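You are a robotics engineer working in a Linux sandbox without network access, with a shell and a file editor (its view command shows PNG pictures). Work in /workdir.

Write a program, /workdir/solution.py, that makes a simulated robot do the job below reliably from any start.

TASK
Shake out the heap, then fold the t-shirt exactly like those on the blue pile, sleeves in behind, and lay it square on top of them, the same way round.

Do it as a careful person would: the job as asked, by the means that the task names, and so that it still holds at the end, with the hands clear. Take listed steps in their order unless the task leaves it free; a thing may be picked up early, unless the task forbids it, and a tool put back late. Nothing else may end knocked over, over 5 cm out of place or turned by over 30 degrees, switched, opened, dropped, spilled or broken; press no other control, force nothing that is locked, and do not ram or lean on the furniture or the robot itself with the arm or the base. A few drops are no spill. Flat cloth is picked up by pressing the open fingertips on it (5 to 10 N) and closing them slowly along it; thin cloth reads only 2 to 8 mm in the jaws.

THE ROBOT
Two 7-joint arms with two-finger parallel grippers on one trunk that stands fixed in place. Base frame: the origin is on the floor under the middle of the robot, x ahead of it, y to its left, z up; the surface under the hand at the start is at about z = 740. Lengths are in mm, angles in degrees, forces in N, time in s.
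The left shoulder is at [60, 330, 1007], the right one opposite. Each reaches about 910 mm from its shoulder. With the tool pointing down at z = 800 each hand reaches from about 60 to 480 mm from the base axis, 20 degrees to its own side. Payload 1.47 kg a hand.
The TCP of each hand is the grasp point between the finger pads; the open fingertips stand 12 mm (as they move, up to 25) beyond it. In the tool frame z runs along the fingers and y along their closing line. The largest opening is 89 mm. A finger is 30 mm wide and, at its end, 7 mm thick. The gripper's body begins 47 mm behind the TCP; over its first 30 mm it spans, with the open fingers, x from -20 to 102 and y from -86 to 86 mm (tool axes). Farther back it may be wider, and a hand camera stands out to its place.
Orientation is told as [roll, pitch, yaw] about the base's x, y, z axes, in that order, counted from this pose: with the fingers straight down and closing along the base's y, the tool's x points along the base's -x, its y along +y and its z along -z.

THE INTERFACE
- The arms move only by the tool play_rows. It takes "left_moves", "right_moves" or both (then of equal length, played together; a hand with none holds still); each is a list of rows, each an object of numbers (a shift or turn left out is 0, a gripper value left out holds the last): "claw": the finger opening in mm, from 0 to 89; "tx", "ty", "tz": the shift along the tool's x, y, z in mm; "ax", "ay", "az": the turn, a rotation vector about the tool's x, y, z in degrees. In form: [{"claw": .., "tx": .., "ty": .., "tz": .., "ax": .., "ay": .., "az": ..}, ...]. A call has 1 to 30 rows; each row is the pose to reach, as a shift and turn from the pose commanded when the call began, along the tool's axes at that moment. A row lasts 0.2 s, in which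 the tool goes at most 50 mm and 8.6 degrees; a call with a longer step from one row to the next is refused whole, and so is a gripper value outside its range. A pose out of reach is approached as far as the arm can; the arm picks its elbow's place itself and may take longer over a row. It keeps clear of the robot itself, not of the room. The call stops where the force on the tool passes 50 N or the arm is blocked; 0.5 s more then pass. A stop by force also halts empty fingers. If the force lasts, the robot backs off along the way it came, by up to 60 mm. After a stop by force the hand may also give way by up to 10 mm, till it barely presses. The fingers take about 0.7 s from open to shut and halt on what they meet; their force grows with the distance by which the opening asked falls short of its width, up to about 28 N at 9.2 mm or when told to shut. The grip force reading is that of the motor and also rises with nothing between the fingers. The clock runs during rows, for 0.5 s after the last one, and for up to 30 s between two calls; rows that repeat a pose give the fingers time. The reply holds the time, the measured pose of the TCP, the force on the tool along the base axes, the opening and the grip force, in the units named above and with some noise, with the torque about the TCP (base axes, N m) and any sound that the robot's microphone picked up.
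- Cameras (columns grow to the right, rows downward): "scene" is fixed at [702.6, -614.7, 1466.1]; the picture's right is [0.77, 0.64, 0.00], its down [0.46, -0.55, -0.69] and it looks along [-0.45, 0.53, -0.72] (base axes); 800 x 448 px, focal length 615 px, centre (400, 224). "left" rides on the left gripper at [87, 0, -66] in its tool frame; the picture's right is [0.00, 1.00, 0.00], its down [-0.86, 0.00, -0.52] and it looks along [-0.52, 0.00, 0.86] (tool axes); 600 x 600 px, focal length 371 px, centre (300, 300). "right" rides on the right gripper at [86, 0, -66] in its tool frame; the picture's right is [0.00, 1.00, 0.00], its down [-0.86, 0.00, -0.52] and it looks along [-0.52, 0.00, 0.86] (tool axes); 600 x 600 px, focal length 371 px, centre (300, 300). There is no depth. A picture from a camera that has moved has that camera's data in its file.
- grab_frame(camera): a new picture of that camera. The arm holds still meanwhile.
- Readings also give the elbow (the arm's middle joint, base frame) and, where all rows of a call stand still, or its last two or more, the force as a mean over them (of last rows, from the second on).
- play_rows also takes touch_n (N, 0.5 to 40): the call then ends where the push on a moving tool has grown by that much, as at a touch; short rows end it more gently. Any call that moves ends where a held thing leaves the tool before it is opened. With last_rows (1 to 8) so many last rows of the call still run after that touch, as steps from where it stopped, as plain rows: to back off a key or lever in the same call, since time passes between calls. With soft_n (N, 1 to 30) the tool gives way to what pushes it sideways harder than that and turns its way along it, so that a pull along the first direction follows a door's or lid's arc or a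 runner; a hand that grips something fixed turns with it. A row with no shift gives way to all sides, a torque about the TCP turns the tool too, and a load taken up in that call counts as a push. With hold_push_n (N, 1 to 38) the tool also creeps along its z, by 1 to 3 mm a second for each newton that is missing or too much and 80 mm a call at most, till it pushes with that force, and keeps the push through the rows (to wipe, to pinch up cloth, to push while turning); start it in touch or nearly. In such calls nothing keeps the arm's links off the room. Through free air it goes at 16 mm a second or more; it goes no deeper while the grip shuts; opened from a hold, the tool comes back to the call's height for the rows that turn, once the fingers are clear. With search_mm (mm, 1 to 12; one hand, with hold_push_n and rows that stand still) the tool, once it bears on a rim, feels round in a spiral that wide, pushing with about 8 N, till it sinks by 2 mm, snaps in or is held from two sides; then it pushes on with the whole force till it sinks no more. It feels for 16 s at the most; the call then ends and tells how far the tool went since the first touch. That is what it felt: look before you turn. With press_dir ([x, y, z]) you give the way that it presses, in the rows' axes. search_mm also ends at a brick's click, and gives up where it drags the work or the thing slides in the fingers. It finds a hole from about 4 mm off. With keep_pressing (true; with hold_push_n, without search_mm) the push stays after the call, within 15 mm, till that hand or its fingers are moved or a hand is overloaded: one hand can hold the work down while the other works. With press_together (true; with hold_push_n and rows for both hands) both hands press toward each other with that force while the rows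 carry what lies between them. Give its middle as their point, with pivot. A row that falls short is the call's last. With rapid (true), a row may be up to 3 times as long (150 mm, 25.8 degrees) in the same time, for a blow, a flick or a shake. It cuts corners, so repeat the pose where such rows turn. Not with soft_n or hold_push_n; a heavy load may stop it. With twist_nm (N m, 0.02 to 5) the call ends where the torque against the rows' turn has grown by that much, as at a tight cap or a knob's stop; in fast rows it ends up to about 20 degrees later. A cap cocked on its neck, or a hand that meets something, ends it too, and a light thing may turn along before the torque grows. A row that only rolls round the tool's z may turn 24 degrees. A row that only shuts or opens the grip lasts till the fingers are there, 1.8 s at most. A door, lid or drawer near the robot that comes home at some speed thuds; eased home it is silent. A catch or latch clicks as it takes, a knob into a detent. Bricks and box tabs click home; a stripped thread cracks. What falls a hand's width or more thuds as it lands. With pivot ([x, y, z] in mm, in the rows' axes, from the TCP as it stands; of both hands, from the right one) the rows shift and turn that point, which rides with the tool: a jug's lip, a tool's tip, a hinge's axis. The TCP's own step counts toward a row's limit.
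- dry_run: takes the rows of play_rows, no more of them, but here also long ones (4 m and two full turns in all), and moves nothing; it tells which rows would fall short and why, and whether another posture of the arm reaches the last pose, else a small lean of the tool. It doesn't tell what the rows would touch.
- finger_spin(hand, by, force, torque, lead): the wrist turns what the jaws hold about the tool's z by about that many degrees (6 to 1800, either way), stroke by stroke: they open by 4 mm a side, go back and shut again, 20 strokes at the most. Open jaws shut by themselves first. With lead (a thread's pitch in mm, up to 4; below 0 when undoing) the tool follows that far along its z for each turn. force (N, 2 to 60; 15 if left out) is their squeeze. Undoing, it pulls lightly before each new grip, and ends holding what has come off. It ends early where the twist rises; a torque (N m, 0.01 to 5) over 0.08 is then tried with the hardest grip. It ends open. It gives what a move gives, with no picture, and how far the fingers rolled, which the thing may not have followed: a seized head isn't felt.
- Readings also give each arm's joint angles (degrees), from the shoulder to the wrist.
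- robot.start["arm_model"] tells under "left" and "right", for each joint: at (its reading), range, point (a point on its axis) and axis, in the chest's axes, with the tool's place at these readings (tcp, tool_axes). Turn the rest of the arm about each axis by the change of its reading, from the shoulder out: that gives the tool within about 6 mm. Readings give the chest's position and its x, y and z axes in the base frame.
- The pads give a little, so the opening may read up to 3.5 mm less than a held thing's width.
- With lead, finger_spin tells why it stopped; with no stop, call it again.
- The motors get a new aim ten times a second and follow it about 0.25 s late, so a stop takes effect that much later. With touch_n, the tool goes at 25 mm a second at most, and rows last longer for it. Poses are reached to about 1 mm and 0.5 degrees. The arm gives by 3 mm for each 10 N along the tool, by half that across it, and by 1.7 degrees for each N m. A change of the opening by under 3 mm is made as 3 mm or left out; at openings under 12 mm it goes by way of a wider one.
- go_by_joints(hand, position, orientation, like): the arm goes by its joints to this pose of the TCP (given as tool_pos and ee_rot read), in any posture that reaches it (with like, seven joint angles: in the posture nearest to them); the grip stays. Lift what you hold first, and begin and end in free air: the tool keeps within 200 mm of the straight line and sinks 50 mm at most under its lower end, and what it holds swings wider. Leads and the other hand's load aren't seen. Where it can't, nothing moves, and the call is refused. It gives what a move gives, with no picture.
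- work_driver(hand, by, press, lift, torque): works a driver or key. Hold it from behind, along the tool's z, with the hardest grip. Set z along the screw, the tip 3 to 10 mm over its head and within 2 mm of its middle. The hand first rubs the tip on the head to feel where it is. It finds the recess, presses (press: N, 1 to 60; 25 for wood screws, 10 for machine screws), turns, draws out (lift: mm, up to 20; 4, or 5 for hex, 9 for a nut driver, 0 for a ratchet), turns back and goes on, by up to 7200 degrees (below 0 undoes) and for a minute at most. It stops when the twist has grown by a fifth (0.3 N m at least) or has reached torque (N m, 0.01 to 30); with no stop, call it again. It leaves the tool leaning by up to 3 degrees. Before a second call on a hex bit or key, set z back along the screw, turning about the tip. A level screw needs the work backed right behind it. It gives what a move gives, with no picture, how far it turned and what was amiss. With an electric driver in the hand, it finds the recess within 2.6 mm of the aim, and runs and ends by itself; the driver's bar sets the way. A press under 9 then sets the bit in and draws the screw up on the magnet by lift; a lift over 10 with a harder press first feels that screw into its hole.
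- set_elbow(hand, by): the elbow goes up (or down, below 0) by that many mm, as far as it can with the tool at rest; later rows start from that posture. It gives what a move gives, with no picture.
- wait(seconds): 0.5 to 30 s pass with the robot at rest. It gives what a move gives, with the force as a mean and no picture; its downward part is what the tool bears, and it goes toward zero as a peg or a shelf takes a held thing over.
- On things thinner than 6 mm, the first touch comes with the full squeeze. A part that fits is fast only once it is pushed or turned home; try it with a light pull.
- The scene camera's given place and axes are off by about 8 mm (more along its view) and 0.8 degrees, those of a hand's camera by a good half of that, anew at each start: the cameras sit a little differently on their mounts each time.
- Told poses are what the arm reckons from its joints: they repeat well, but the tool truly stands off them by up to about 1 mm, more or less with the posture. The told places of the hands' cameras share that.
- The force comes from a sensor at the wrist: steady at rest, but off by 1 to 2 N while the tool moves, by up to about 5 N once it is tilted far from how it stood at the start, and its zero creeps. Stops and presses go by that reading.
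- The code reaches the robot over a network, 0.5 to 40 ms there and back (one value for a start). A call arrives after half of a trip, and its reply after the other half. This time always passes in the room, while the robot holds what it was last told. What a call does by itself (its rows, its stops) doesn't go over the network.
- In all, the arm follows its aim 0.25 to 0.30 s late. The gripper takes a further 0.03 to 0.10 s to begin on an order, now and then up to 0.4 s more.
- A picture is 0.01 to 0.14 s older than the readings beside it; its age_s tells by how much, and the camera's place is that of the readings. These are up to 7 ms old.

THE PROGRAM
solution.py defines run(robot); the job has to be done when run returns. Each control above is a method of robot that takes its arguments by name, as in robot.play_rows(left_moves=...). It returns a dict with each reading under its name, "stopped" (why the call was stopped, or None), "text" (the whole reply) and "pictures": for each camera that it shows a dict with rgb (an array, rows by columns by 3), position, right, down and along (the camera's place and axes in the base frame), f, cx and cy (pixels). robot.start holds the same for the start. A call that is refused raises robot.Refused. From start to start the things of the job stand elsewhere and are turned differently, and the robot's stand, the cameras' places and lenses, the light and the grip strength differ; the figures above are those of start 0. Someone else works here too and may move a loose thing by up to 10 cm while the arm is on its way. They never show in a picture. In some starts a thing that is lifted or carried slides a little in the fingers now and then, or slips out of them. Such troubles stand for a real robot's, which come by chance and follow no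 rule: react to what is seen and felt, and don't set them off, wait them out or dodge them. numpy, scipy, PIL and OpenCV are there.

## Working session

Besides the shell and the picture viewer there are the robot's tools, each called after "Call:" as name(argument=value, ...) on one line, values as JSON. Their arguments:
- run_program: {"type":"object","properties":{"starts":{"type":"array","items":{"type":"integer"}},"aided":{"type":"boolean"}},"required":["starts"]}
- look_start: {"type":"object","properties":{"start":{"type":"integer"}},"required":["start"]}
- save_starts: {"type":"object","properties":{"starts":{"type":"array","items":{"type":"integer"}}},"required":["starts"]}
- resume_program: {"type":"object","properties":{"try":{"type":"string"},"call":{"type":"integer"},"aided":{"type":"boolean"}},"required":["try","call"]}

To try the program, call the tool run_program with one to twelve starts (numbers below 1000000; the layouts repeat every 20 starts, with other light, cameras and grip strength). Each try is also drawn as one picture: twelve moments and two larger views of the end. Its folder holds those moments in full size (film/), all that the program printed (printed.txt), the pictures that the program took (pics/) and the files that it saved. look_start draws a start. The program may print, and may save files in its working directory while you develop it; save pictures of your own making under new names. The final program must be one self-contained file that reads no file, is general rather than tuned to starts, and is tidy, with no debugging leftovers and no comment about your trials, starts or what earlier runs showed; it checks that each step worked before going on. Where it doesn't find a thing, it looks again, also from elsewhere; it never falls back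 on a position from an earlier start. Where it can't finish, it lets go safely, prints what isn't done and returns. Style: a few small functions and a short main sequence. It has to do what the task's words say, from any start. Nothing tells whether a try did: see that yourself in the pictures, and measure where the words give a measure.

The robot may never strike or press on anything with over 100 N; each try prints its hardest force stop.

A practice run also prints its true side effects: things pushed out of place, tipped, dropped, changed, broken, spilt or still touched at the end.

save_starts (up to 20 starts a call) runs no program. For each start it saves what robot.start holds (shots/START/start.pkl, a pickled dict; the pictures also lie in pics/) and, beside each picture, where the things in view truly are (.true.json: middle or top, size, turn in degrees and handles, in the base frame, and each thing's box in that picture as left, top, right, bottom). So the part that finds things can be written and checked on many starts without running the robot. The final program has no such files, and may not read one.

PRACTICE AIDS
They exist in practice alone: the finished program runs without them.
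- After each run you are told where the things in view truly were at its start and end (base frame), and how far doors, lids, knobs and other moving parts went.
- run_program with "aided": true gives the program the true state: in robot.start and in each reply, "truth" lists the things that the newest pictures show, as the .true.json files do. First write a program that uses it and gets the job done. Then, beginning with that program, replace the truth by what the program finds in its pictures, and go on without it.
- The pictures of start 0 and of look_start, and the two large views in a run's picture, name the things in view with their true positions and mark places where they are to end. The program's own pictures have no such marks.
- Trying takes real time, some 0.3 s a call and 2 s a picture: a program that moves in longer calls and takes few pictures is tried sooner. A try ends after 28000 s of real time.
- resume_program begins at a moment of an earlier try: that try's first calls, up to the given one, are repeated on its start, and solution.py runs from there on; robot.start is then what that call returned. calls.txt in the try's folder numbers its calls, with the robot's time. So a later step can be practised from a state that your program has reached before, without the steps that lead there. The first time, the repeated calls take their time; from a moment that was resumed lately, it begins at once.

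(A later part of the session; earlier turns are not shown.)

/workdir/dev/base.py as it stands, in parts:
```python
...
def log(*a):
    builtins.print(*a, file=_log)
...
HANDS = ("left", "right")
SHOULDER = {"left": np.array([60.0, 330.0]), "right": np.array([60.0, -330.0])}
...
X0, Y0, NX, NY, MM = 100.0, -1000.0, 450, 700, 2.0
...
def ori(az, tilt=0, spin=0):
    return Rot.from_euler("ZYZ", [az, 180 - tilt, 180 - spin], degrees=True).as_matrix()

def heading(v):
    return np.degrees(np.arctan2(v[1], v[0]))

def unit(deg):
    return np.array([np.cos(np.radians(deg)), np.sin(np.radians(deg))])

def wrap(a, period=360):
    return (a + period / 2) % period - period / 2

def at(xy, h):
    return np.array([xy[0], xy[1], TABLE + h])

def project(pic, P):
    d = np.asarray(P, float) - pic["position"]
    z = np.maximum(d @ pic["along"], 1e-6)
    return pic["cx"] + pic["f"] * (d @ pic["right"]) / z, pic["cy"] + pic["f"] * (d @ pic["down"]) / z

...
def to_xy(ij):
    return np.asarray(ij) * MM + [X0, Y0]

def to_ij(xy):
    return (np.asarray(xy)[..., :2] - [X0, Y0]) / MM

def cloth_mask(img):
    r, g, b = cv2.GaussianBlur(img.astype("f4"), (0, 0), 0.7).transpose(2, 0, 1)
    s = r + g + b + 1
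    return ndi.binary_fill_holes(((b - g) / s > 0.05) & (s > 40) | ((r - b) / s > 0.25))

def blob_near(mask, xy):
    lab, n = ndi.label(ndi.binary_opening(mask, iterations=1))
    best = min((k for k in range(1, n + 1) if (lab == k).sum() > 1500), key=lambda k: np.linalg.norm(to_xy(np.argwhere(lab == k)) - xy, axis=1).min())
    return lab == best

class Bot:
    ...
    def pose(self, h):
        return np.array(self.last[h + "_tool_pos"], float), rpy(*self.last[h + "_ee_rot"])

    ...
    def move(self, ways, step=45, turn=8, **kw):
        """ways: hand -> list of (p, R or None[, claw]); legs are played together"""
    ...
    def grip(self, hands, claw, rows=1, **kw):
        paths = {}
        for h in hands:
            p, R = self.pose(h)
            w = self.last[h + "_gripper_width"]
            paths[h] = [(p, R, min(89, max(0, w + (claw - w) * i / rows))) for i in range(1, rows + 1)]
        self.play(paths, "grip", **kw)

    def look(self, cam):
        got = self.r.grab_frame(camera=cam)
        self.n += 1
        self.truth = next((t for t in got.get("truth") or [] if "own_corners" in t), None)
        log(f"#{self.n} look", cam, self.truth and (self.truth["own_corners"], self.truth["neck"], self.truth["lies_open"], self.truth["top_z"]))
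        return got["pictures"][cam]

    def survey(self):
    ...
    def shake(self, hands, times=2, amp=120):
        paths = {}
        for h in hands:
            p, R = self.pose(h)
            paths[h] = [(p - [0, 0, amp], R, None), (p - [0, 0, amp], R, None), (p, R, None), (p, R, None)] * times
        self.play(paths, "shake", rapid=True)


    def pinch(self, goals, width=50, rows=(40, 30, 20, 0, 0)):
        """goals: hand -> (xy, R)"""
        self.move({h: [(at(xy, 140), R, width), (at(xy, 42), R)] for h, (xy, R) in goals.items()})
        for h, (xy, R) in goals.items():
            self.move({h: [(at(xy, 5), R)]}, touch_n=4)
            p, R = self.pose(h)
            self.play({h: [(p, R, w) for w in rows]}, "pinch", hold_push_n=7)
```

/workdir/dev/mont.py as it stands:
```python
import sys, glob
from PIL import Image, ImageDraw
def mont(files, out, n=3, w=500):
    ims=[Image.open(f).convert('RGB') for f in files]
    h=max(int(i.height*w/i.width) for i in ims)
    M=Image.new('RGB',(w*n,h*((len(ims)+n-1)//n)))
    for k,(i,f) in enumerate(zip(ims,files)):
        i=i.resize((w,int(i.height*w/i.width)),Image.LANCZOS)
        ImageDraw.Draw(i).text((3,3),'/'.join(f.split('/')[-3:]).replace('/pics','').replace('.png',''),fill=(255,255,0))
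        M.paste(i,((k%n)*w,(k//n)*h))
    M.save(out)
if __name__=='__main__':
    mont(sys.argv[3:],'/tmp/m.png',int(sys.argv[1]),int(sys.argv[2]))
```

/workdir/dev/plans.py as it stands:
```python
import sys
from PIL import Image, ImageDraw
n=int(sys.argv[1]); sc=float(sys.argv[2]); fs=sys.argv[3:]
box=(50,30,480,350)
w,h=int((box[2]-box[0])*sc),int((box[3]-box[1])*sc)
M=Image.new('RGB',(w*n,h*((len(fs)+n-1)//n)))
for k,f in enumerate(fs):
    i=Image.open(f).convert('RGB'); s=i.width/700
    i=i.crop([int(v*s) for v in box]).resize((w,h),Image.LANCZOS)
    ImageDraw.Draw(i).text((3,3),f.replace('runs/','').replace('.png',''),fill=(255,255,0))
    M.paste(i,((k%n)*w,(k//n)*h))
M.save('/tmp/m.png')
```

```bash
cd /workdir; ls runs; cat runs/006*/log.txt
```

```text
002_start1
003_start0
004_start0
005_start0
005_start2
005_start3
005_start4
006_start3
#1 [4s sim 80.0] move stop=None | l [384.0, -358.1, 781.5] F[0.2, 0.2, -0.3] w50.0 g0.1 j7 2.9 | r [463.3, -753.1, 781.5] F[0.4, 0.2, -0.2] w49.6 g0.0 j7 39.0
#2 [11s sim 81.6] move stop=stopped in row 1 (left hand): the force on the tool changed by as much | l [385.6, -358.0, 766.1] F[0.2, 0.0, 0.7] w50.0 g0.2 j7 2.8
#3 [41s sim 88.8] pinch stop=None | l [384.3, -360.4, 768.1] F[-2.0, 0.8, 6.8] w7.2 g14.5 j7 2.7
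#4 [47s sim 90.4] move stop=stopped in row 1 (right hand): the force on the tool changed by as muc | r [463.0, -754.2, 766.3] F[0.5, 0.2, 0.9] w49.6 g0.1 j7 38.7
#5 [60s sim 92.9] pinch stop=None | r [463.2, -754.6, 767.4] F[-0.9, 0.9, 7.6] w4.8 g28.3 j7 38.8
#6 [84s sim 96.9] move stop=None | l [450.2, -220.9, 1278.6] F[0.0, 0.1, -0.2] w7.2 g14.9 j7 -17.9 | r [451.4, -622.4, 1275.6] F[1.0, 0.9, -0.4] w4.8 g27.9 j7 56.7
#7 look scene ([[459.0, -244.0, 992.0], [469.0, -548.0, 959.0], [452.0, -647.0, 1275.0], [445.0, -211.0, 1256.0]], [483.0, -415.0, 1190.0], 0.16, 1291.0)
#8 [91s sim 98.1] move stop=None | r [450.2, -639.7, 1280.0] F[0.6, 1.6, -0.1] w4.8 g28.1 j7 54.2
[0.1, -1.4, -0.2] [0.6, 1.6, -0.1]
#9 look scene ([[455.0, -259.0, 992.0], [465.0, -562.0, 966.0], [451.0, -664.0, 1279.0], [445.0, -211.0, 1257.0]], [483.0, -425.0, 1202.0], 0.15, 1291.0)
#10 [97s sim 99.2] move stop=None | r [450.5, -658.8, 1280.3] F[0.6, 4.4, -0.1] w4.8 g27.6 j7 51.5
[0.4, -3.8, -0.8] [0.6, 4.4, -0.1]
#11 look scene ([[455.0, -274.0, 993.0], [471.0, -575.0, 973.0], [452.0, -683.0, 1280.0], [444.0, -212.0, 1256.0]], [486.0, -437.0, 1215.0], 0.16, 1289.0)
#12 [115s sim 102.2] shake stop=None | l [450.1, -222.1, 1278.8] F[0.2, -3.8, -0.5] w6.8 g14.0 j7 -17.9 | r [451.2, -658.8, 1280.4] F[0.5, 4.3, -0.1] w4.8 g27.8 j7 51.3
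#13 look scene ([[456.0, -276.0, 993.0], [470.0, -577.0, 973.0], [452.0, -684.0, 1280.0], [445.0, -212.0, 1256.0]], [484.0, -437.0, 1213.0], 0.16, 1289.0)
#14 [124s sim 103.5] move stop=None | l [587.9, -208.5, 1219.6] F[-0.3, -5.3, 0.0] w7.2 g14.4 j7 -19.3 | r [554.0, -647.9, 1232.8] F[1.3, 5.4, 0.1] w4.8 g27.6 j7 55.1
#15 [135s sim 106.2] grip stop=None | l [587.8, -208.5, 1219.7] F[0.1, 0.5, 0.0] w59.6 g0.0 j7 -19.1 | r [554.1, -646.8, 1233.8] F[0.4, 0.7, 0.3] w60.0 g0.1 j7 55.4
#16 [138s sim 112.8] move stop=None | l [297.4, 199.0, 1198.5] F[0.0, -0.4, -0.4] w59.6 g0.0 j7 -150.7 | r [398.2, -433.9, 1331.2] F[0.4, 0.0, 0.0] w60.0 g0.1 j7 -12.5
#17 [139s sim 114.1] move stop=None | r [400.5, -429.9, 1329.8] F[0.4, 0.2, 0.1] w88.8 g0.1 j7 -11.5
#18 look right ([[652.0, -201.0, 742.0], [606.0, -488.0, 742.0], [568.0, -568.0, 751.0], [607.0, -102.0, 751.0]], [657.0, -340.0, 748.0], 0.27, 787.0)
```

```bash
cd /workdir; python3 dev/mont.py 3 520 runs/006_start3/pics/*scene.png runs/006_start3/plan*.png; tail -20 runs/006_start3/calls.txt | head -3
```

```text
24 75.5 s play_rows
25 75.5 s grab_frame
26 80.0 s play_rows
```

View /tmp/m.png

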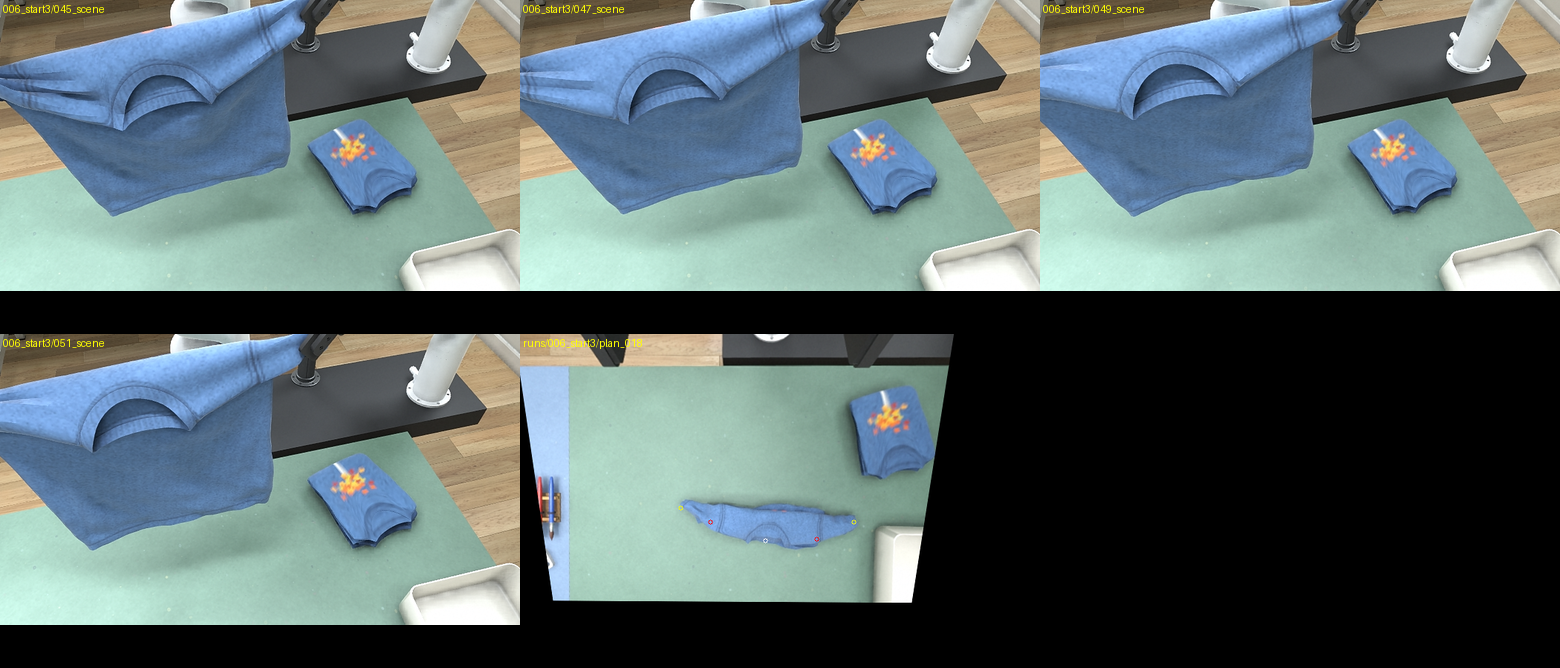

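```bash
cd /workdir && python3 - <<'EOF'
s=open('dev/base.py').read()
s=s.replace('def project(','''def in_reach(h, p, R, limit=625):
    c = np.asarray(p) - 247 * R[:, 2] - [*SHOULDER[h], 1007]
    a = c @ R[:, 2]
    return np.hypot(a, np.linalg.norm(c - a * R[:, 2]) - 76) < limit

def aim(h, p, face, least=0):
    az = heading(np.asarray(p[:2]) - SHOULDER[h])
    for tilt in range(least, 80, 2):
        R = ori(az, tilt, face - az)
        if in_reach(h, p, R):
            break
    return R

def pinch_aim(h, xy, face):
    az = heading(np.asarray(xy) - SHOULDER[h])
    face = az + wrap(face - az, 180)
    for k in np.linspace(0, 1, 6):
        for tilt in range(0, int(25 + 25 * k), 2):
            R = ori(face + k * (az - face), tilt)
            if in_reach(h, at(xy, 25), R, 635):
                return R
    return R

def project(''',1)
s+='''
    def carry(self, ways, face, **kw):
        """ways: hand -> points; face: hand -> heading of the camera side"""
        self.move({h: [(p, aim(h, p, face[h])) for p in pts] for h, pts in ways.items()}, **kw)
        for h, pts in ways.items():
            if np.linalg.norm(self.pose(h)[0] - pts[-1]) > 12:
                log("SHORT", h, pts[-1], self.last["text"][:300])
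                raise RuntimeError("short")

    def two(self, centres, half, phi=90, **kw):
        d = np.r_[unit(phi), 0] * half
        self.carry({"left": [np.array(c) + d for c in centres], "right": [np.array(c) - d for c in centres]}, {"left": phi - 180, "right": phi - 180}, **kw)

    def let_go(self, hands, claw=45):
        self.grip(hands, claw)
        self.move({h: [(self.pose(h)[0] - 110 * self.pose(h)[1][:, 2], None)] for h in hands})

    def park(self):
        self.move({"left": [([380, 100, 1100], ori(-40, 10), 89)], "right": [([400, -430, 1330], ori(0, 20), 89)]})
'''
open('dev/base.py','w').write(s)
EOF
cat dev/base.py > solution.py; cat >> solution.py <<'EOF'

def run(robot):
    b = Bot(robot)
    b.pinch({"left": ((385, -358), ori(-75, 20)), "right": ((462, -755), ori(-90, 0))}, rows=(35, 20, 0))
    b.two([[430, -500, 900], [450, -420, 1200]], 195)
    b.two([[450, -420, 1200]], 214)
    b.two([[660, -410, 1120], [660, -410, 1040], [300, -410, 780]], 212)
    b.let_go(HANDS)
    b.park()
    b.survey()
    H = np.array(b.truth["own_corners"][:2])[:, :2]
    H = H[np.argsort(-H[:, 1])]
    c = np.array(b.truth["centre"][:2])
    P = [q + 22 * (c - q) / np.linalg.norm(c - q) for q in H]
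    b.pinch({h: (q, pinch_aim(h, q, -90)) for h, q in zip(HANDS, P)}, rows=(0,))
    half = np.linalg.norm(P[0] - P[1]) / 2
    m = (P[0] + P[1]) / 2
    b.two([[*m, 850], [420, -380, 1250]], half)
    b.shake(HANDS, 2)
    b.look("scene")
    b.two([[260, -380, 1230], [260, -380, 1160], [690, -370, 780]], half)
    b.let_go(HANDS)
    b.park()
    b.survey()
EOF
```

```text
(no output)
```

Call:
resume_program(try="005_start3", call=25, aided=true)

```text
start 3: the program ran to its end; ended at 137 s after 27 calls; force stops 0; side effects: none; picture: runs/007_start3/film.png
truly, at the start (base frame, mm): blue painting t-shirt middle [518.0, -291.0, 772.0], its own corners (two of the hem, then the upper outer ends) [[439.0, -295.0, 741.0], [511.0, -286.0, 741.0], [568.0, -389.0, 741.0], [463.0, -214.0, 741.0]], the middle of its top edge [602.0, -313.0, 745.0], 20% lying open; folded painting t-shirt middle [371.0, -23.0, 771.0], turned -75.0 degrees; folded painting t-shirt middle [381.0, -10.0, 750.0], turned -78.0 degrees
truly, at the end (base frame, mm): blue painting t-shirt middle [506.0, -368.0, 745.0], its own corners (two of the hem, then the upper outer ends) [[725.0, -208.0, 742.0], [729.0, -522.0, 751.0], [427.0, -528.0, 741.0], [431.0, -210.0, 741.0]], the middle of its top edge [309.0, -366.0, 742.0], 92% lying open; folded painting t-shirt middle [371.0, -23.0, 771.0], turned -75.0 degrees; folded painting t-shirt middle [381.0, -10.0, 750.0], turned -78.0 degrees
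```

```bash
cd /workdir; cut -c1-260 runs/007*/log.txt;  python3 dev/plans.py 2 1.6 runs/007_start3/plan*.png
```

```text
#1 [4s sim 80.0] move stop=None | l [384.7, -357.4, 781.4] F[0.2, 0.2, -0.4] w50.0 g0.0 j7 2.7 | r [463.2, -752.4, 781.6] F[0.5, 0.2, -0.2] w49.6 g0.0 j7 39.3
#2 [9s sim 81.6] move stop=stopped in row 1 (left hand): the force on the tool changed by as much | l [385.4, -357.9, 766.0] F[0.0, 0.0, 0.8] w50.0 g0.1 j7 2.6
#3 [21s sim 84.0] pinch stop=None | l [384.4, -361.4, 767.9] F[-1.9, 1.3, 7.1] w6.8 g21.5 j7 2.4
#4 [29s sim 85.6] move stop=stopped in row 1 (right hand): the force on the tool changed by as muc | r [463.2, -754.6, 766.0] F[0.3, 0.0, 1.5] w49.6 g0.2 j7 39.0
#5 [43s sim 88.3] pinch stop=None | r [463.2, -754.8, 767.5] F[-1.9, 1.2, 8.0] w5.6 g19.2 j7 39.3
#6 [61s sim 91.9] move stop=None | l [451.7, -225.8, 1198.2] F[0.0, -0.1, -0.3] w6.8 g22.0 j7 -26.2 | r [449.1, -616.7, 1196.8] F[0.5, 0.4, -0.3] w5.6 g18.6 j7 52.8
#7 [64s sim 92.6] move stop=None | l [448.7, -206.5, 1199.4] F[0.3, -1.4, -0.2] w6.8 g21.6 j7 -27.7 | r [449.6, -633.1, 1199.4] F[0.7, 2.3, -0.4] w5.6 g18.1 j7 50.7
#8 [85s sim 96.8] move stop=None | l [298.0, -198.2, 781.5] F[0.6, -2.9, 0.1] w6.8 g21.2 j7 -5.9 | r [299.6, -624.3, 779.3] F[0.6, 3.0, -0.1] w5.2 g18.3 j7 37.2
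#9 [94s sim 98.7] grip stop=None | l [299.3, -197.6, 782.3] F[0.4, -0.2, -0.1] w44.8 g0.0 j7 -6.1 | r [300.5, -624.6, 779.4] F[0.4, 0.3, 0.0] w45.2 g0.0 j7 37.3
#10 [97s sim 100.0] move stop=None | l [300.0, -197.2, 893.3] F[-0.2, 0.0, -0.1] w44.8 g0.0 j7 -10.8 | r [300.2, -623.7, 890.2] F[0.2, 0.0, 0.2] w45.2 g0.0 j7 42.3
#11 [99s sim 102.9] move stop=None | l [378.9, 99.2, 1099.5] F[0.1, 0.0, -0.2] w88.8 g0.1 j7 -14.9 | r [400.7, -429.1, 1329.1] F[0.5, 0.3, 0.3] w88.8 g0.1 j7 -15.5
#12 [100s sim 103.6] move stop=None | r [400.2, -431.0, 1330.2] F[0.3, 0.2, 0.2] w88.8 g0.2 j7 -15.3
#13 look right ([[577.0, -242.0, 742.0], [568.0, -550.0, 750.0], [291.0, -623.0, 767.0], [298.0, -160.0, 755.0]], [362.0, -388.0, 746.0], 0.71, 776.0)
#14 [105s sim 108.0] move stop=None | l [558.6, -256.3, 783.0] F[0.0, 0.1, 0.1] w50.0 g0.2 j7 -41.0 | r [550.9, -534.9, 781.4] F[0.6, 0.0, 0.1] w50.0 g0.1 j7 65.6
#15 [109s sim 109.5] move stop=stopped in row 1 (left hand): the force on the tool changed by as much | l [559.9, -255.5, 768.1] F[0.2, 0.2, 1.2] w50.0 g0.1 j7 -41.5
#16 [127s sim 115.1] pinch stop=None | l [560.0, -257.6, 769.4] F[-0.8, 1.0, 7.3] w4.0 g8.3 j7 -41.2
#17 [133s sim 116.6] move stop=stopped in row 1 (right hand): the force on the tool changed by as muc | r [551.2, -534.9, 765.4] F[0.4, -0.1, 1.6] w50.0 g0.3 j7 65.4
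#18 [141s sim 118.3] pinch stop=None | r [551.5, -535.8, 766.9] F[-0.8, 0.4, 7.0] w3.6 g28.1 j7 65.5
#19 [151s sim 121.4] move stop=None | l [420.4, -239.7, 1249.4] F[0.2, 0.5, -0.9] w3.6 g7.8 j7 -26.0 | r [418.1, -519.6, 1245.3] F[0.5, 0.3, 0.1] w3.6 g28.0 j7 62.4
#20 [160s sim 124.8] shake stop=None | l [420.6, -238.8, 1249.4] F[0.2, -0.2, -0.1] w3.6 g8.0 j7 -26.0 | r [417.6, -520.0, 1245.2] F[0.2, 0.2, -0.2] w3.6 g28.0 j7 62.4
#21 look scene ([[429.0, -227.0, 1225.0], [419.0, -529.0, 1234.0], [446.0, -552.0, 889.0], [457.0, -222.0, 897.0]], [422.0, -385.0, 826.0], 0.13, 1245.0)
#22 [173s sim 129.3] move stop=None | l [690.1, -230.0, 779.9] F[-0.6, 0.4, -0.1] w3.6 g7.8 j7 -29.6 | r [689.6, -511.4, 780.1] F[0.5, 0.3, 0.2] w3.6 g27.9 j7 72.8
#23 [176s sim 130.4] grip stop=None | l [690.2, -229.9, 779.7] F[0.3, 0.2, 0.7] w44.4 g0.1 j7 -29.6 | r [689.6, -511.6, 780.4] F[0.8, 0.2, 0.1] w44.8 g0.0 j7 72.8
#24 [178s sim 131.7] move stop=None | l [632.8, -179.1, 858.8] F[-0.1, -0.1, 0.3] w44.4 g0.2 j7 -19.7 | r [690.5, -511.5, 891.6] F[0.5, 0.2, 0.3] w44.8 g0.1 j7 72.9
#25 [180s sim 135.4] move stop=None | l [380.6, 99.0, 1100.0] F[0.3, -0.2, -0.1] w88.8 g0.1 j7 -11.0 | r [402.8, -429.1, 1329.1] F[0.3, 0.1, 0.2] w88.8 g0.0 j7 -15.4
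#26 [181s sim 136.9] move stop=None | r [399.1, -429.7, 1331.1] F[0.5, 0.2, 0.0] w88.8 g0.1 j7 -15.5
#27 look right ([[725.0, -208.0, 742.0], [729.0, -522.0, 751.0], [427.0, -528.0, 741.0], [431.0, -210.0, 741.0]], [309.0, -366.0, 742.0], 0.92, 773.0)
```

View /tmp/m.png

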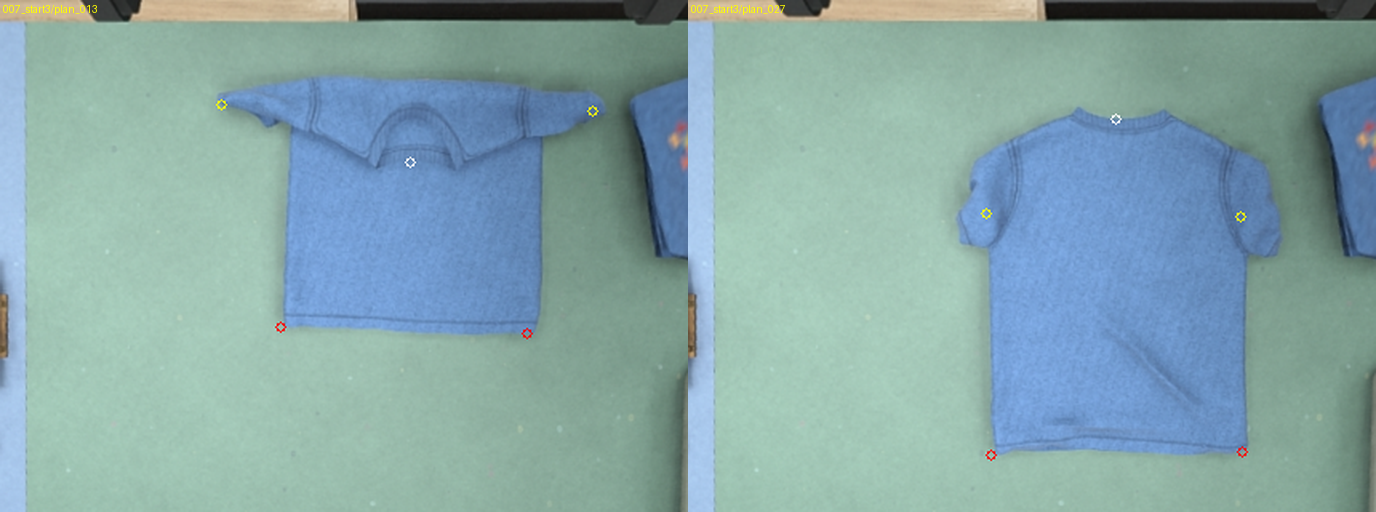

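```bash
cd /workdir && cat >> dev/base.py <<'EOF'

def variant():
    import os
    return int(os.path.basename(os.getcwd()).split("_")[0])
EOF
cat dev/base.py > solution.py; cat >> solution.py <<'EOF'

def fold_one(b, h, src, dst, face, lean=0, width=40):
    src, dst = np.array(src, float), np.array(dst, float)
    R = pinch_aim(h, src, face)
    b.pinch({h: (src, R)}, width=width, rows=(25, 0))
    r = np.linalg.norm(dst - src) / 2
    u = (dst - src) / 2 / r
    ax = np.cross([0, 0, 1], [*u, 0])
    way = []
    for t in np.linspace(0, 1, 7)[1:]:
        way.append((at(src + u * r * (1 - np.cos(np.pi * t)), 28 + 8 * t + 0.75 * r * np.sin(np.pi * t)), Rot.from_rotvec(ax * np.radians(lean) * t).as_matrix() @ R))
    b.move({h: way}, step=25)
    b.look("scene")
    b.let_go([h], 30)

def run(robot):
    b = Bot(robot)
    v = variant() % 2
    log("variant", v, time.time())
    if v == 0:
        fold_one(b, "right", (520, -518), (520, -385), 90, 30)
        b.survey()
        fold_one(b, "right", (520, -216), (520, -349), 0, 0)
        b.survey()
    else:
        fold_one(b, "right", (400, -538), (400, -365), 90, 30)
        b.survey()
        fold_one(b, "right", (690, -514), (690, -385), 90, 30)
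        b.survey()
EOF
```

```text
(no output)
```

Call:
resume_program(try="007_start3", call=52, aided=true)

```text
start 3: the program ran to its end; ended at 178 s after 18 calls; force stops 0; side effects: none; picture: runs/008_start3/film.png
truly, at the start (base frame, mm): blue painting t-shirt middle [518.0, -291.0, 772.0], its own corners (two of the hem, then the upper outer ends) [[439.0, -295.0, 741.0], [511.0, -286.0, 741.0], [568.0, -389.0, 741.0], [463.0, -214.0, 741.0]], the middle of its top edge [602.0, -313.0, 745.0], 20% lying open; folded painting t-shirt middle [371.0, -23.0, 771.0], turned -75.0 degrees; folded painting t-shirt middle [381.0, -10.0, 750.0], turned -78.0 degrees
truly, at the end (base frame, mm): blue painting t-shirt middle [513.0, -365.0, 750.0], its own corners (two of the hem, then the upper outer ends) [[692.0, -237.0, 742.0], [645.0, -519.0, 750.0], [496.0, -497.0, 741.0], [475.0, -271.0, 741.0]], the middle of its top edge [320.0, -367.0, 743.0], 60% lying open; folded painting t-shirt middle [371.0, -23.0, 771.0], turned -75.0 degrees; folded painting t-shirt middle [381.0, -10.0, 750.0], turned -78.0 degrees
```

Call:
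resume_program(try="007_start3", call=52, aided=true)

```text
start 3: the program ran to its end; ended at 174 s after 18 calls; force stops 0; side effects: none; picture: runs/009_start3/film.png
truly, at the start (base frame, mm): blue painting t-shirt middle [518.0, -291.0, 772.0], its own corners (two of the hem, then the upper outer ends) [[439.0, -295.0, 741.0], [511.0, -286.0, 741.0], [568.0, -389.0, 741.0], [463.0, -214.0, 741.0]], the middle of its top edge [602.0, -313.0, 745.0], 20% lying open; folded painting t-shirt middle [371.0, -23.0, 771.0], turned -75.0 degrees; folded painting t-shirt middle [381.0, -10.0, 750.0], turned -78.0 degrees
truly, at the end (base frame, mm): blue painting t-shirt middle [499.0, -344.0, 748.0], its own corners (two of the hem, then the upper outer ends) [[732.0, -219.0, 742.0], [680.0, -530.0, 752.0], [401.0, -385.0, 749.0], [431.0, -210.0, 741.0]], the middle of its top edge [309.0, -364.0, 742.0], 73% lying open; folded painting t-shirt middle [371.0, -23.0, 771.0], turned -75.0 degrees; folded painting t-shirt middle [381.0, -10.0, 750.0], turned -78.0 degrees
```

```bash
cd /workdir; head -1 runs/00[89]*/log.txt; grep -h pinch runs/00[89]*/log.txt;  python3 dev/plans.py 2 1.6 runs/00[89]_start3/plan*.png
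```

```text
==> runs/008_start3/log.txt <==
variant 0 1798169285.3870175

==> runs/009_start3/log.txt <==
variant 1 1798169418.9514697
#3 [26s sim 148.2] pinch stop=None | r [521.3, -518.9, 767.2] F[1.0, 0.1, 7.0] w5.2 g4.4 j7 68.4
#12 [81s sim 170.5] pinch stop=None | r [520.7, -216.3, 766.9] F[-1.0, -0.9, 8.4] w4.4 g3.6 j7 4.8
#3 [35s sim 148.1] pinch stop=None | r [402.2, -539.9, 769.2] F[1.0, 0.7, 7.5] w6.8 g8.2 j7 58.6
#12 [71s sim 164.0] pinch stop=None | r [690.0, -515.8, 767.2] F[0.0, 0.2, 2.9] w0.0 g22.7 j7 62.6
```

View /tmp/m.png

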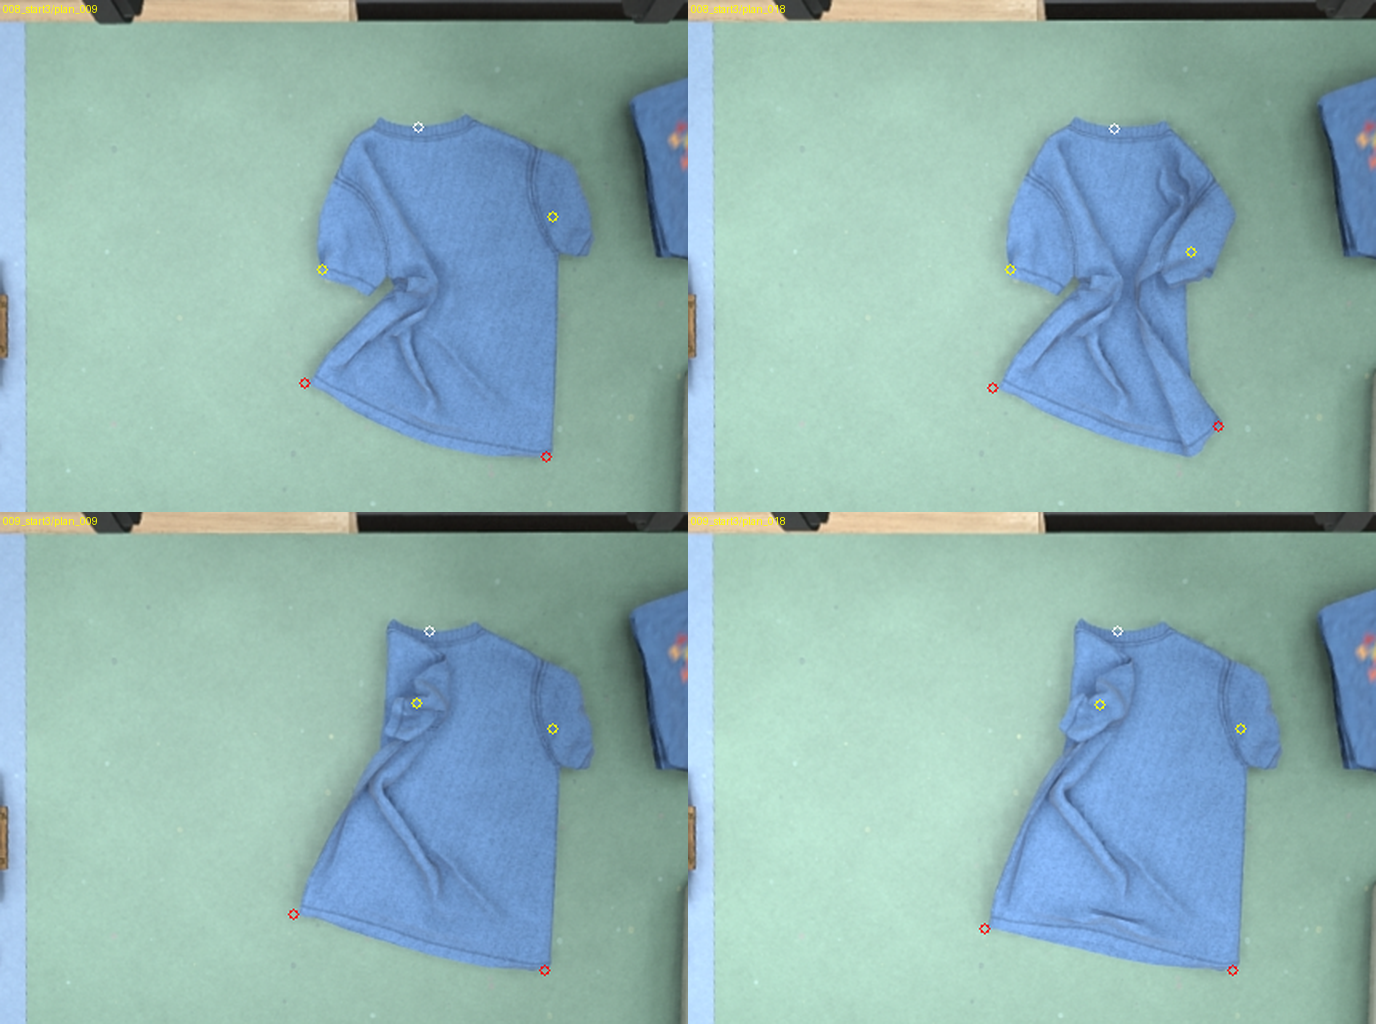

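```bash
cd /workdir && cat >> dev/base.py <<'EOF'

HALF = [(0, 12), (54, 0), (136, 45), (235, 105), (192, 182), (160, 172), (160, 428)]
OUTLINE = np.array(HALF + [(-u, v) for u, v in HALF[:0:-1]], float)

class Frame:
    """u across, v from the collar to the hem; psi is the heading of the collar"""
    def __init__(self, o, psi):
        self.o, self.psi = np.array(o, float), psi
        self.A = np.array([unit(psi - 90), -unit(psi)])
    def xy(self, uv):
        return self.o + np.asarray(uv, float) @ self.A
    def uv(self, xy):
        return (np.asarray(xy, float) - self.o) @ self.A.T

def draw(poly):
    m = np.zeros((NX, NY), np.uint8)
    cv2.fillPoly(m, [np.round(to_ij(poly)[:, ::-1] * 16).astype(np.int32)], 1, shift=4)
    return m > 0

def fit_outline(mask, outline, turns=range(0, 360, 30)):
    from scipy.optimize import minimize
    c = to_xy(np.argwhere(mask).mean(0))
    sd = (ndi.distance_transform_edt(~mask) - ndi.distance_transform_edt(mask)) * MM
    ring = np.vstack([np.linspace(a, b, max(2, int(np.linalg.norm(b - a) / 8)), endpoint=False) for a, b in zip(outline, np.roll(outline, -1, 0))])
    mid = ring.mean(0)
    def frame(x):
        f = Frame(x[:2], x[2] / 4)
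        return Frame(f.xy(-mid), f.psi)
    def cost(x):
        d = ndi.map_coordinates(sd, to_ij(frame(x).xy(ring)).T, order=1, mode="nearest")
        return np.log1p((d / 6) ** 2).mean()
    fits = [minimize(cost, [*c, 4 * t], method="Nelder-Mead", options=dict(initial_simplex=np.array([*c, 4 * t]) + np.vstack([np.zeros(3), 25 * np.eye(3)]), xatol=.3, fatol=1e-3)) for t in turns]
    best = min(fits, key=lambda r: r.fun)
    f = frame(best.x)
    d = draw(f.xy(outline))
    return f, (d & mask).sum() / (d | mask).sum()
EOF
cat dev/base.py > solution.py; cat >> solution.py <<'EOF'

OFF = np.array([4.0, -4.0])
def see(b, near):
    b.park()
    m = blob_near(cloth_mask(b.survey()), np.array(near))
    return m, to_xy(np.argwhere(m)) + OFF

def flat(b, near):
    m, P = see(b, near)
    f, iou = fit_outline(m, OUTLINE)
    f.o += OFF
    log("flat", f.o, f.psi, iou)
    return f, f.uv(P)

def side_points(U, s):
    out = (U[:, 0] * s)[(U[:, 1] > 85) & (U[:, 1] < 115)].max()
    hem = (U[:, 0] * s)[(U[:, 1] > 390) & (U[:, 1] < 415)].max()
    return np.array([[s * (out - 22), 108], [s * (hem - 14), 405]])

def side_fold(b, f, U, s, line=90):
    Q = side_points(U, s)
    log("fold", Q)
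    P = f.xy(Q)
    b.pinch({h: (q, pinch_aim(h, q, f.psi - 180)) for h, q in zip(HANDS, P)}, width=36, rows=(0,))
    ways = {}
    for h, (u, v) in zip(HANDS, Q):
        r = abs(u) - line
        ways[h] = [at(f.xy([s * (line + r * np.cos(t) + 8 * t / np.pi), v]), 27 + 10 * t / np.pi + 0.7 * r * np.sin(t)) for t in np.linspace(0, np.pi, 7)[1:]]
    b.carry(ways, {h: f.psi - 180 for h in HANDS}, step=25)
    b.look("scene")
    b.let_go(HANDS, 30)

def run(robot):
    b = Bot(robot)
    P = np.array([[710, -224], [714, -506]])
    b.pinch({h: (q, pinch_aim(h, q, -90)) for h, q in zip(HANDS, P)}, width=40, rows=(0,))
    b.two([[680, -365, 900], [640, -380, 1230]], 143)
    b.shake(HANDS, 1)
    b.two([[720, -370, 1180], [560, -390, 1000], [330, -400, 800], [250, -400, 780]], 143)
    b.let_go(HANDS)
    f, U = flat(b, (450, -400))
    s = 1 if f.xy([100, 0])[1] > f.xy([-100, 0])[1] else -1
    Q = side_points(U, s)
    P = f.xy(Q)
    b.pinch({h: (q, pinch_aim(h, q, -20)) for h, q in zip(HANDS, P)}, width=40, rows=(0,))
    g = Frame((430, -175), 112)
    def go(us, hs, fs):
        ways = {h: [at(ff.xy([u + (abs(q[0]) - abs(Q[1][0])) * np.cos(lean) * sg, q[1]]), hh + (abs(q[0]) - abs(Q[1][0])) * np.sin(lean)) for u, (hh, lean, sg), ff in zip(us, hs, fs)] for h, q in zip(HANDS, Q)}
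        return ways
    def pts(fr, u, h, lean, sg):
        return [at(fr.xy([u + (abs(q[0]) - abs(Q[1][0])) * np.cos(np.radians(lean)) * sg, q[1]]), h + (abs(q[0]) - abs(Q[1][0])) * np.sin(np.radians(lean))) for q in Q]
    def carry(states, face):
        b.carry({h: [p[k] for p in states] for k, h in enumerate(HANDS)}, {h: face for h in HANDS})
    carry([pts(f, s * 100, 200, 80, s), pts(f, s * 60, 440, 90, s)], -20)
    carry([pts(Frame((520, -190), 60), 0, 450, 90, 1)], -40)
    carry([pts(g, -200, 450, 90, 1)], -68)
    b.look("scene")
    carry([pts(g, -215, 410, 90, 1), pts(g, -150, 350, 80, 1), pts(g, 0, 170, 60, 1), pts(g, 150, 38, 0, 1)], -68)
    b.let_go(HANDS)
    f, U = flat(b, (500, -400))
    side_fold(b, f, U, 1)
    m, P = see(b, (500, -400))
    side_fold(b, f, f.uv(P), -1)
    see(b, (500, -400))
EOF
```

```text
(no output)
```

Call:
resume_program(try="007_start3", call=52, aided=true)

```text
start 3: the program ran to its end; ended at 249 s after 52 calls; force stops 0; side effects: none; picture: runs/010_start3/film.png
truly, at the start (base frame, mm): blue painting t-shirt middle [518.0, -291.0, 772.0], its own corners (two of the hem, then the upper outer ends) [[439.0, -295.0, 741.0], [511.0, -286.0, 741.0], [568.0, -389.0, 741.0], [463.0, -214.0, 741.0]], the middle of its top edge [602.0, -313.0, 745.0], 20% lying open; folded painting t-shirt middle [371.0, -23.0, 771.0], turned -75.0 degrees; folded painting t-shirt middle [381.0, -10.0, 750.0], turned -78.0 degrees
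truly, at the end (base frame, mm): blue painting t-shirt middle [557.0, -394.0, 751.0], its own corners (two of the hem, then the upper outer ends) [[668.0, -579.0, 754.0], [610.0, -616.0, 760.0], [521.0, -319.0, 755.0], [495.0, -271.0, 775.0]], the middle of its top edge [490.0, -292.0, 741.0], 43% lying open; folded painting t-shirt middle [371.0, -23.0, 771.0], turned -75.0 degrees; folded painting t-shirt middle [381.0, -10.0, 750.0], turned -78.0 degrees
```

```bash
cd /workdir; grep -v " move " runs/010*/log.txt | cut -c1-200;  python3 dev/plans.py 2 1.6 runs/010_start3/plan*.png
```

```text
#3 [22s sim 147.9] pinch stop=None | l [718.0, -230.3, 768.5] F[-1.8, 1.4, 7.2] w2.8 g13.1 j7 9.0
#5 [34s sim 151.5] pinch stop=None | r [715.8, -506.0, 767.2] F[0.5, 0.4, 6.5] w3.6 g27.8 j7 73.8
#7 [52s sim 157.0] shake stop=None | l [640.0, -237.1, 1229.1] F[0.2, 0.2, -0.8] w2.8 g12.9 j7 -32.4 | r [642.0, -523.6, 1225.3] F[0.5, 0.4, 0.0] w3.6 g28.2 j7 70.9
#9 [72s sim 162.5] grip stop=None | l [250.4, -258.1, 779.7] F[0.1, 0.3, -0.1] w44.8 g0.0 j7 -3.1 | r [249.3, -544.0, 780.7] F[0.5, 0.2, 0.2] w44.8 g0.1 j7 48.1
#13 look right ([[245.0, -248.0, 765.0], [253.0, -531.0, 751.0], [550.0, -598.0, 750.0], [540.0, -161.0, 750.0]], [620.0, -397.0, 742.0], 0.87, 772.0)
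flat [ 636.60255066 -387.296253  ] 359.44203119181816 0.90488653765836
#16 [111s sim 180.4] pinch stop=None | l [530.5, -176.3, 766.3] F[-0.4, -0.4, 7.5] w4.0 g7.9 j7 34.3
#18 [128s sim 184.4] pinch stop=None | r [233.2, -240.4, 766.0] F[1.2, 0.4, 4.8] w4.8 g17.6 j7 86.7
#22 look scene ([[396.0, -627.0, 1184.0], [409.0, -685.0, 903.0], [259.0, -450.0, 804.0], [293.0, -370.0, 1246.0]], [319.0, -363.0, 1025.0], 0.15, 1264.0)
#24 [177s sim 196.9] grip stop=None | l [676.1, -191.8, 779.4] F[0.0, -0.1, 0.4] w45.2 g0.1 j7 -14.4 | r [720.6, -492.1, 778.6] F[0.4, 0.3, 0.6] w45.2 g0.1 j7 79.8
#28 look right ([[782.0, -540.0, 745.0], [507.0, -650.0, 742.0], [363.0, -387.0, 741.0], [704.0, -208.0, 762.0]], [513.0, -288.0, 742.0], 0.82, 780.0)
flat [ 488.1860763  -199.26906642] 112.45239278226362 0.8492806958849114
fold [[190.31259074 108.        ]
 [137.02060185 405.        ]]
#31 [202s sim 213.2] pinch stop=None | l [709.3, -229.3, 771.1] F[-1.5, 1.1, 5.3] w3.2 g27.8 j7 15.8
#33 [215s sim 216.4] pinch stop=None | r [769.7, -522.9, 768.3] F[-1.0, 0.8, 6.4] w3.2 g27.4 j7 75.0
#35 look scene ([[699.0, -573.0, 752.0], [520.0, -651.0, 742.0], [364.0, -387.0, 741.0], [527.0, -295.0, 771.0]], [513.0, -288.0, 741.0], 0.64, 787.0)
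#36 [240s sim 221.9] grip stop=None | l [527.3, -300.3, 775.0] F[0.6, 0.2, 1.3] w30.0 g0.1 j7 -1.7 | r [690.3, -554.0, 772.6] F[0.1, 0.5, 0.7] w30.0 g0.0 j7 75.9
#40 look right ([[683.0, -572.0, 754.0], [524.0, -651.0, 742.0], [364.0, -387.0, 741.0], [502.0, -273.0, 781.0]], [505.0, -290.0, 742.0], 0.64, 787.0)
fold [[-183.65639429  108.        ]
 [-128.6924857   405.        ]]
#43 [265s sim 236.3] pinch stop=None | l [362.7, -370.1, 768.4] F[0.1, 1.7, 6.6] w4.4 g27.9 j7 11.9
#45 [281s sim 239.4] pinch stop=None | r [524.2, -622.6, 767.2] F[0.6, 0.1, 6.6] w3.2 g28.2 j7 77.9
#47 look scene ([[669.0, -582.0, 754.0], [593.0, -622.0, 759.0], [533.0, -316.0, 751.0], [516.0, -264.0, 756.0]], [500.0, -290.0, 741.0], 0.42, 799.0)
#48 [301s sim 243.5] grip stop=None | l [525.4, -300.6, 776.9] F[0.6, 0.6, 2.2] w29.2 g0.0 j7 1.4 | r [586.6, -595.8, 772.7] F[0.2, 0.4, 0.3] w30.4 g0.0 j7 79.4
#52 look right ([[668.0, -579.0, 754.0], [610.0, -616.0, 760.0], [521.0, -319.0, 755.0], [495.0, -271.0, 775.0]], [490.0, -292.0, 741.0], 0.43, 800.0)
```

View /tmp/m.png

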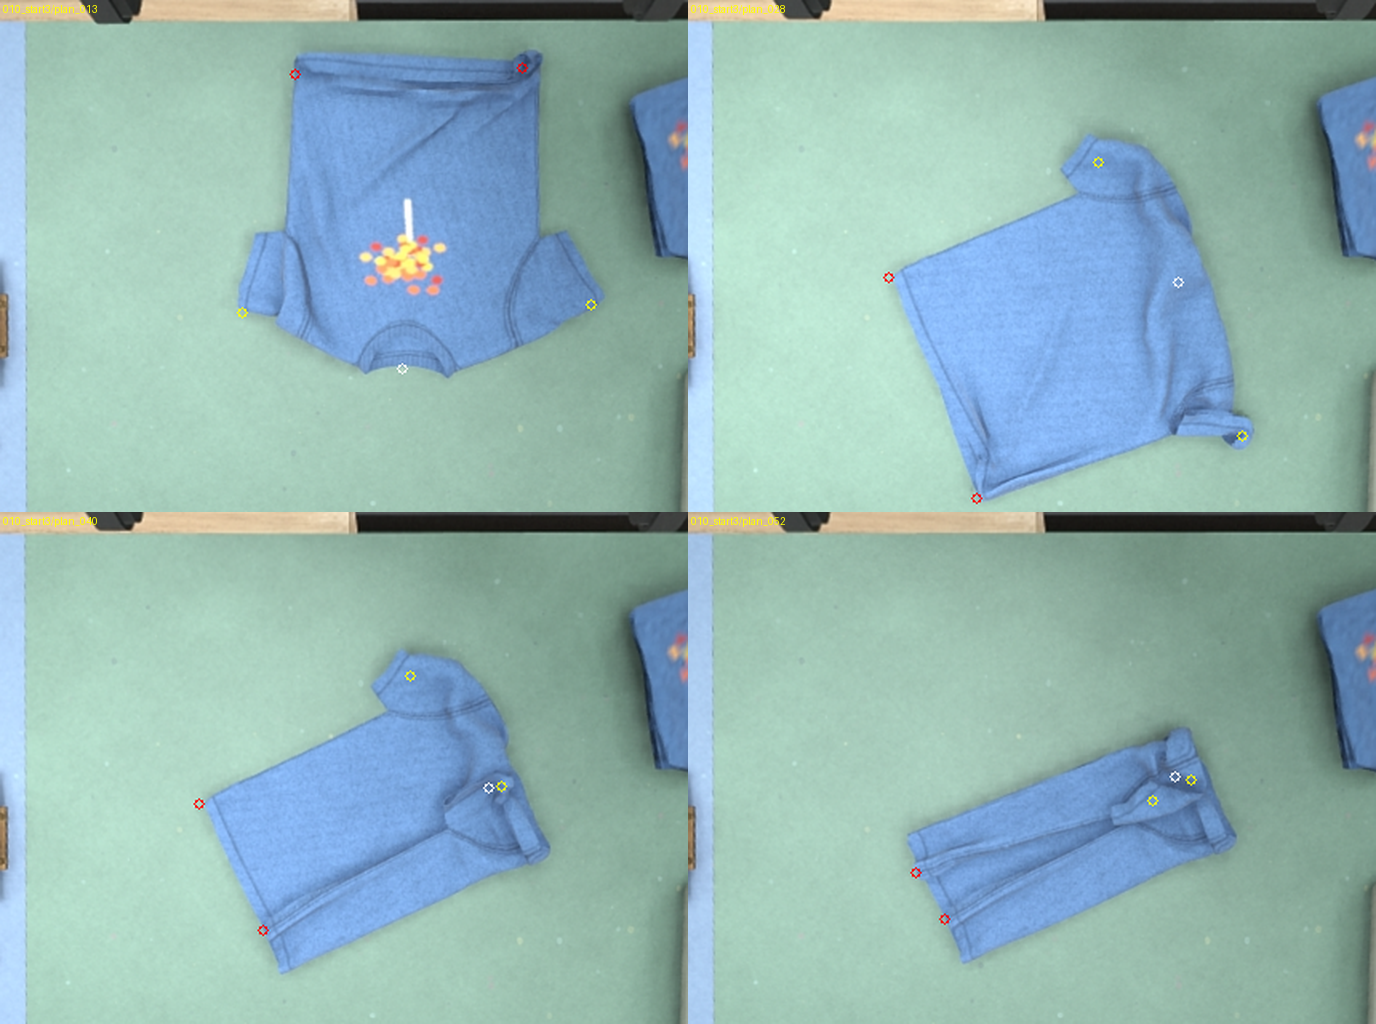

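```bash
cd /workdir; cat dev/base.py > solution.py; cat >> solution.py <<'EOF'

def run(robot):
    b = Bot(robot)
    P = np.array([[580, -240], [452, -296]])
    b.move({"right": [([440, -400, 1100], ori(-100)), ([440, -350, 950], ori(-157), 40)]})
    b.pinch({"left": (P[0], ori(-67 + 90, 0) if 0 else ori(-45, 20)), "right": (P[1], ori(-157, -10))}, width=40, rows=(0,))
    b.look("left"); b.look("right")
    def two(cs, phi, half=72):
        d = np.r_[unit(phi), 0] * half
        b.move({"left": [(np.array(c) + d, aim("left", np.array(c) + d, phi - 68, 20)) for c in cs], "right": [(np.array(c) - d, ori(phi - 180, -15)) for c in cs]})
    two([[520, -280, 850], [560, -380, 1000], [500, -300, 1200]], 23)
    b.look("scene")
    two([[480, -200, 1220]], 64)
    c, a = np.array([371, -23]), unit(15)
    def on(s, h):
        return [*(c + s * a), 782 + h]
    two([on(105, 440)], 105)
    b.look("scene")
    two([on(105, 395), on(-100, 200)], 105)
    b.look("scene")
    two([on(-70, 185), on(90, 45)], 105)
    b.look("scene")
    b.let_go(HANDS, 30)
    b.move({"left": [([380, 250, 1100], ori(-40, 10), 89)], "right": [([400, -250, 1100], ori(-20, 10), 89)]})
    b.look("scene")
    b.move({"right": [([350, -30, 1150], ori(0, 20))]})
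    b.look("right")
EOF
```

```text
(no output)
```

Call:
resume_program(try="010_start3", call=104, aided=true)

```text
start 3: the program ran to its end; ended at 285 s after 23 calls; force stops 0; side effects: none; picture: runs/011_start3/film.png
truly, at the start (base frame, mm): blue painting t-shirt middle [518.0, -291.0, 772.0], its own corners (two of the hem, then the upper outer ends) [[439.0, -295.0, 741.0], [511.0, -286.0, 741.0], [568.0, -389.0, 741.0], [463.0, -214.0, 741.0]], the middle of its top edge [602.0, -313.0, 745.0], 20% lying open; folded painting t-shirt middle [371.0, -23.0, 771.0], turned -75.0 degrees; folded painting t-shirt middle [381.0, -10.0, 750.0], turned -78.0 degrees
truly, at the end (base frame, mm): blue painting t-shirt middle [422.0, -23.0, 797.0], its own corners (two of the hem, then the upper outer ends) [[520.0, 32.0, 782.0], [519.0, -39.0, 753.0], [439.0, -59.0, 803.0], [472.0, -6.0, 810.0]], the middle of its top edge [432.0, -40.0, 817.0], 23% lying open; folded painting t-shirt middle [371.0, -23.0, 771.0], turned -75.0 degrees; folded painting t-shirt middle [381.0, -10.0, 750.0], turned -78.0 degrees
```

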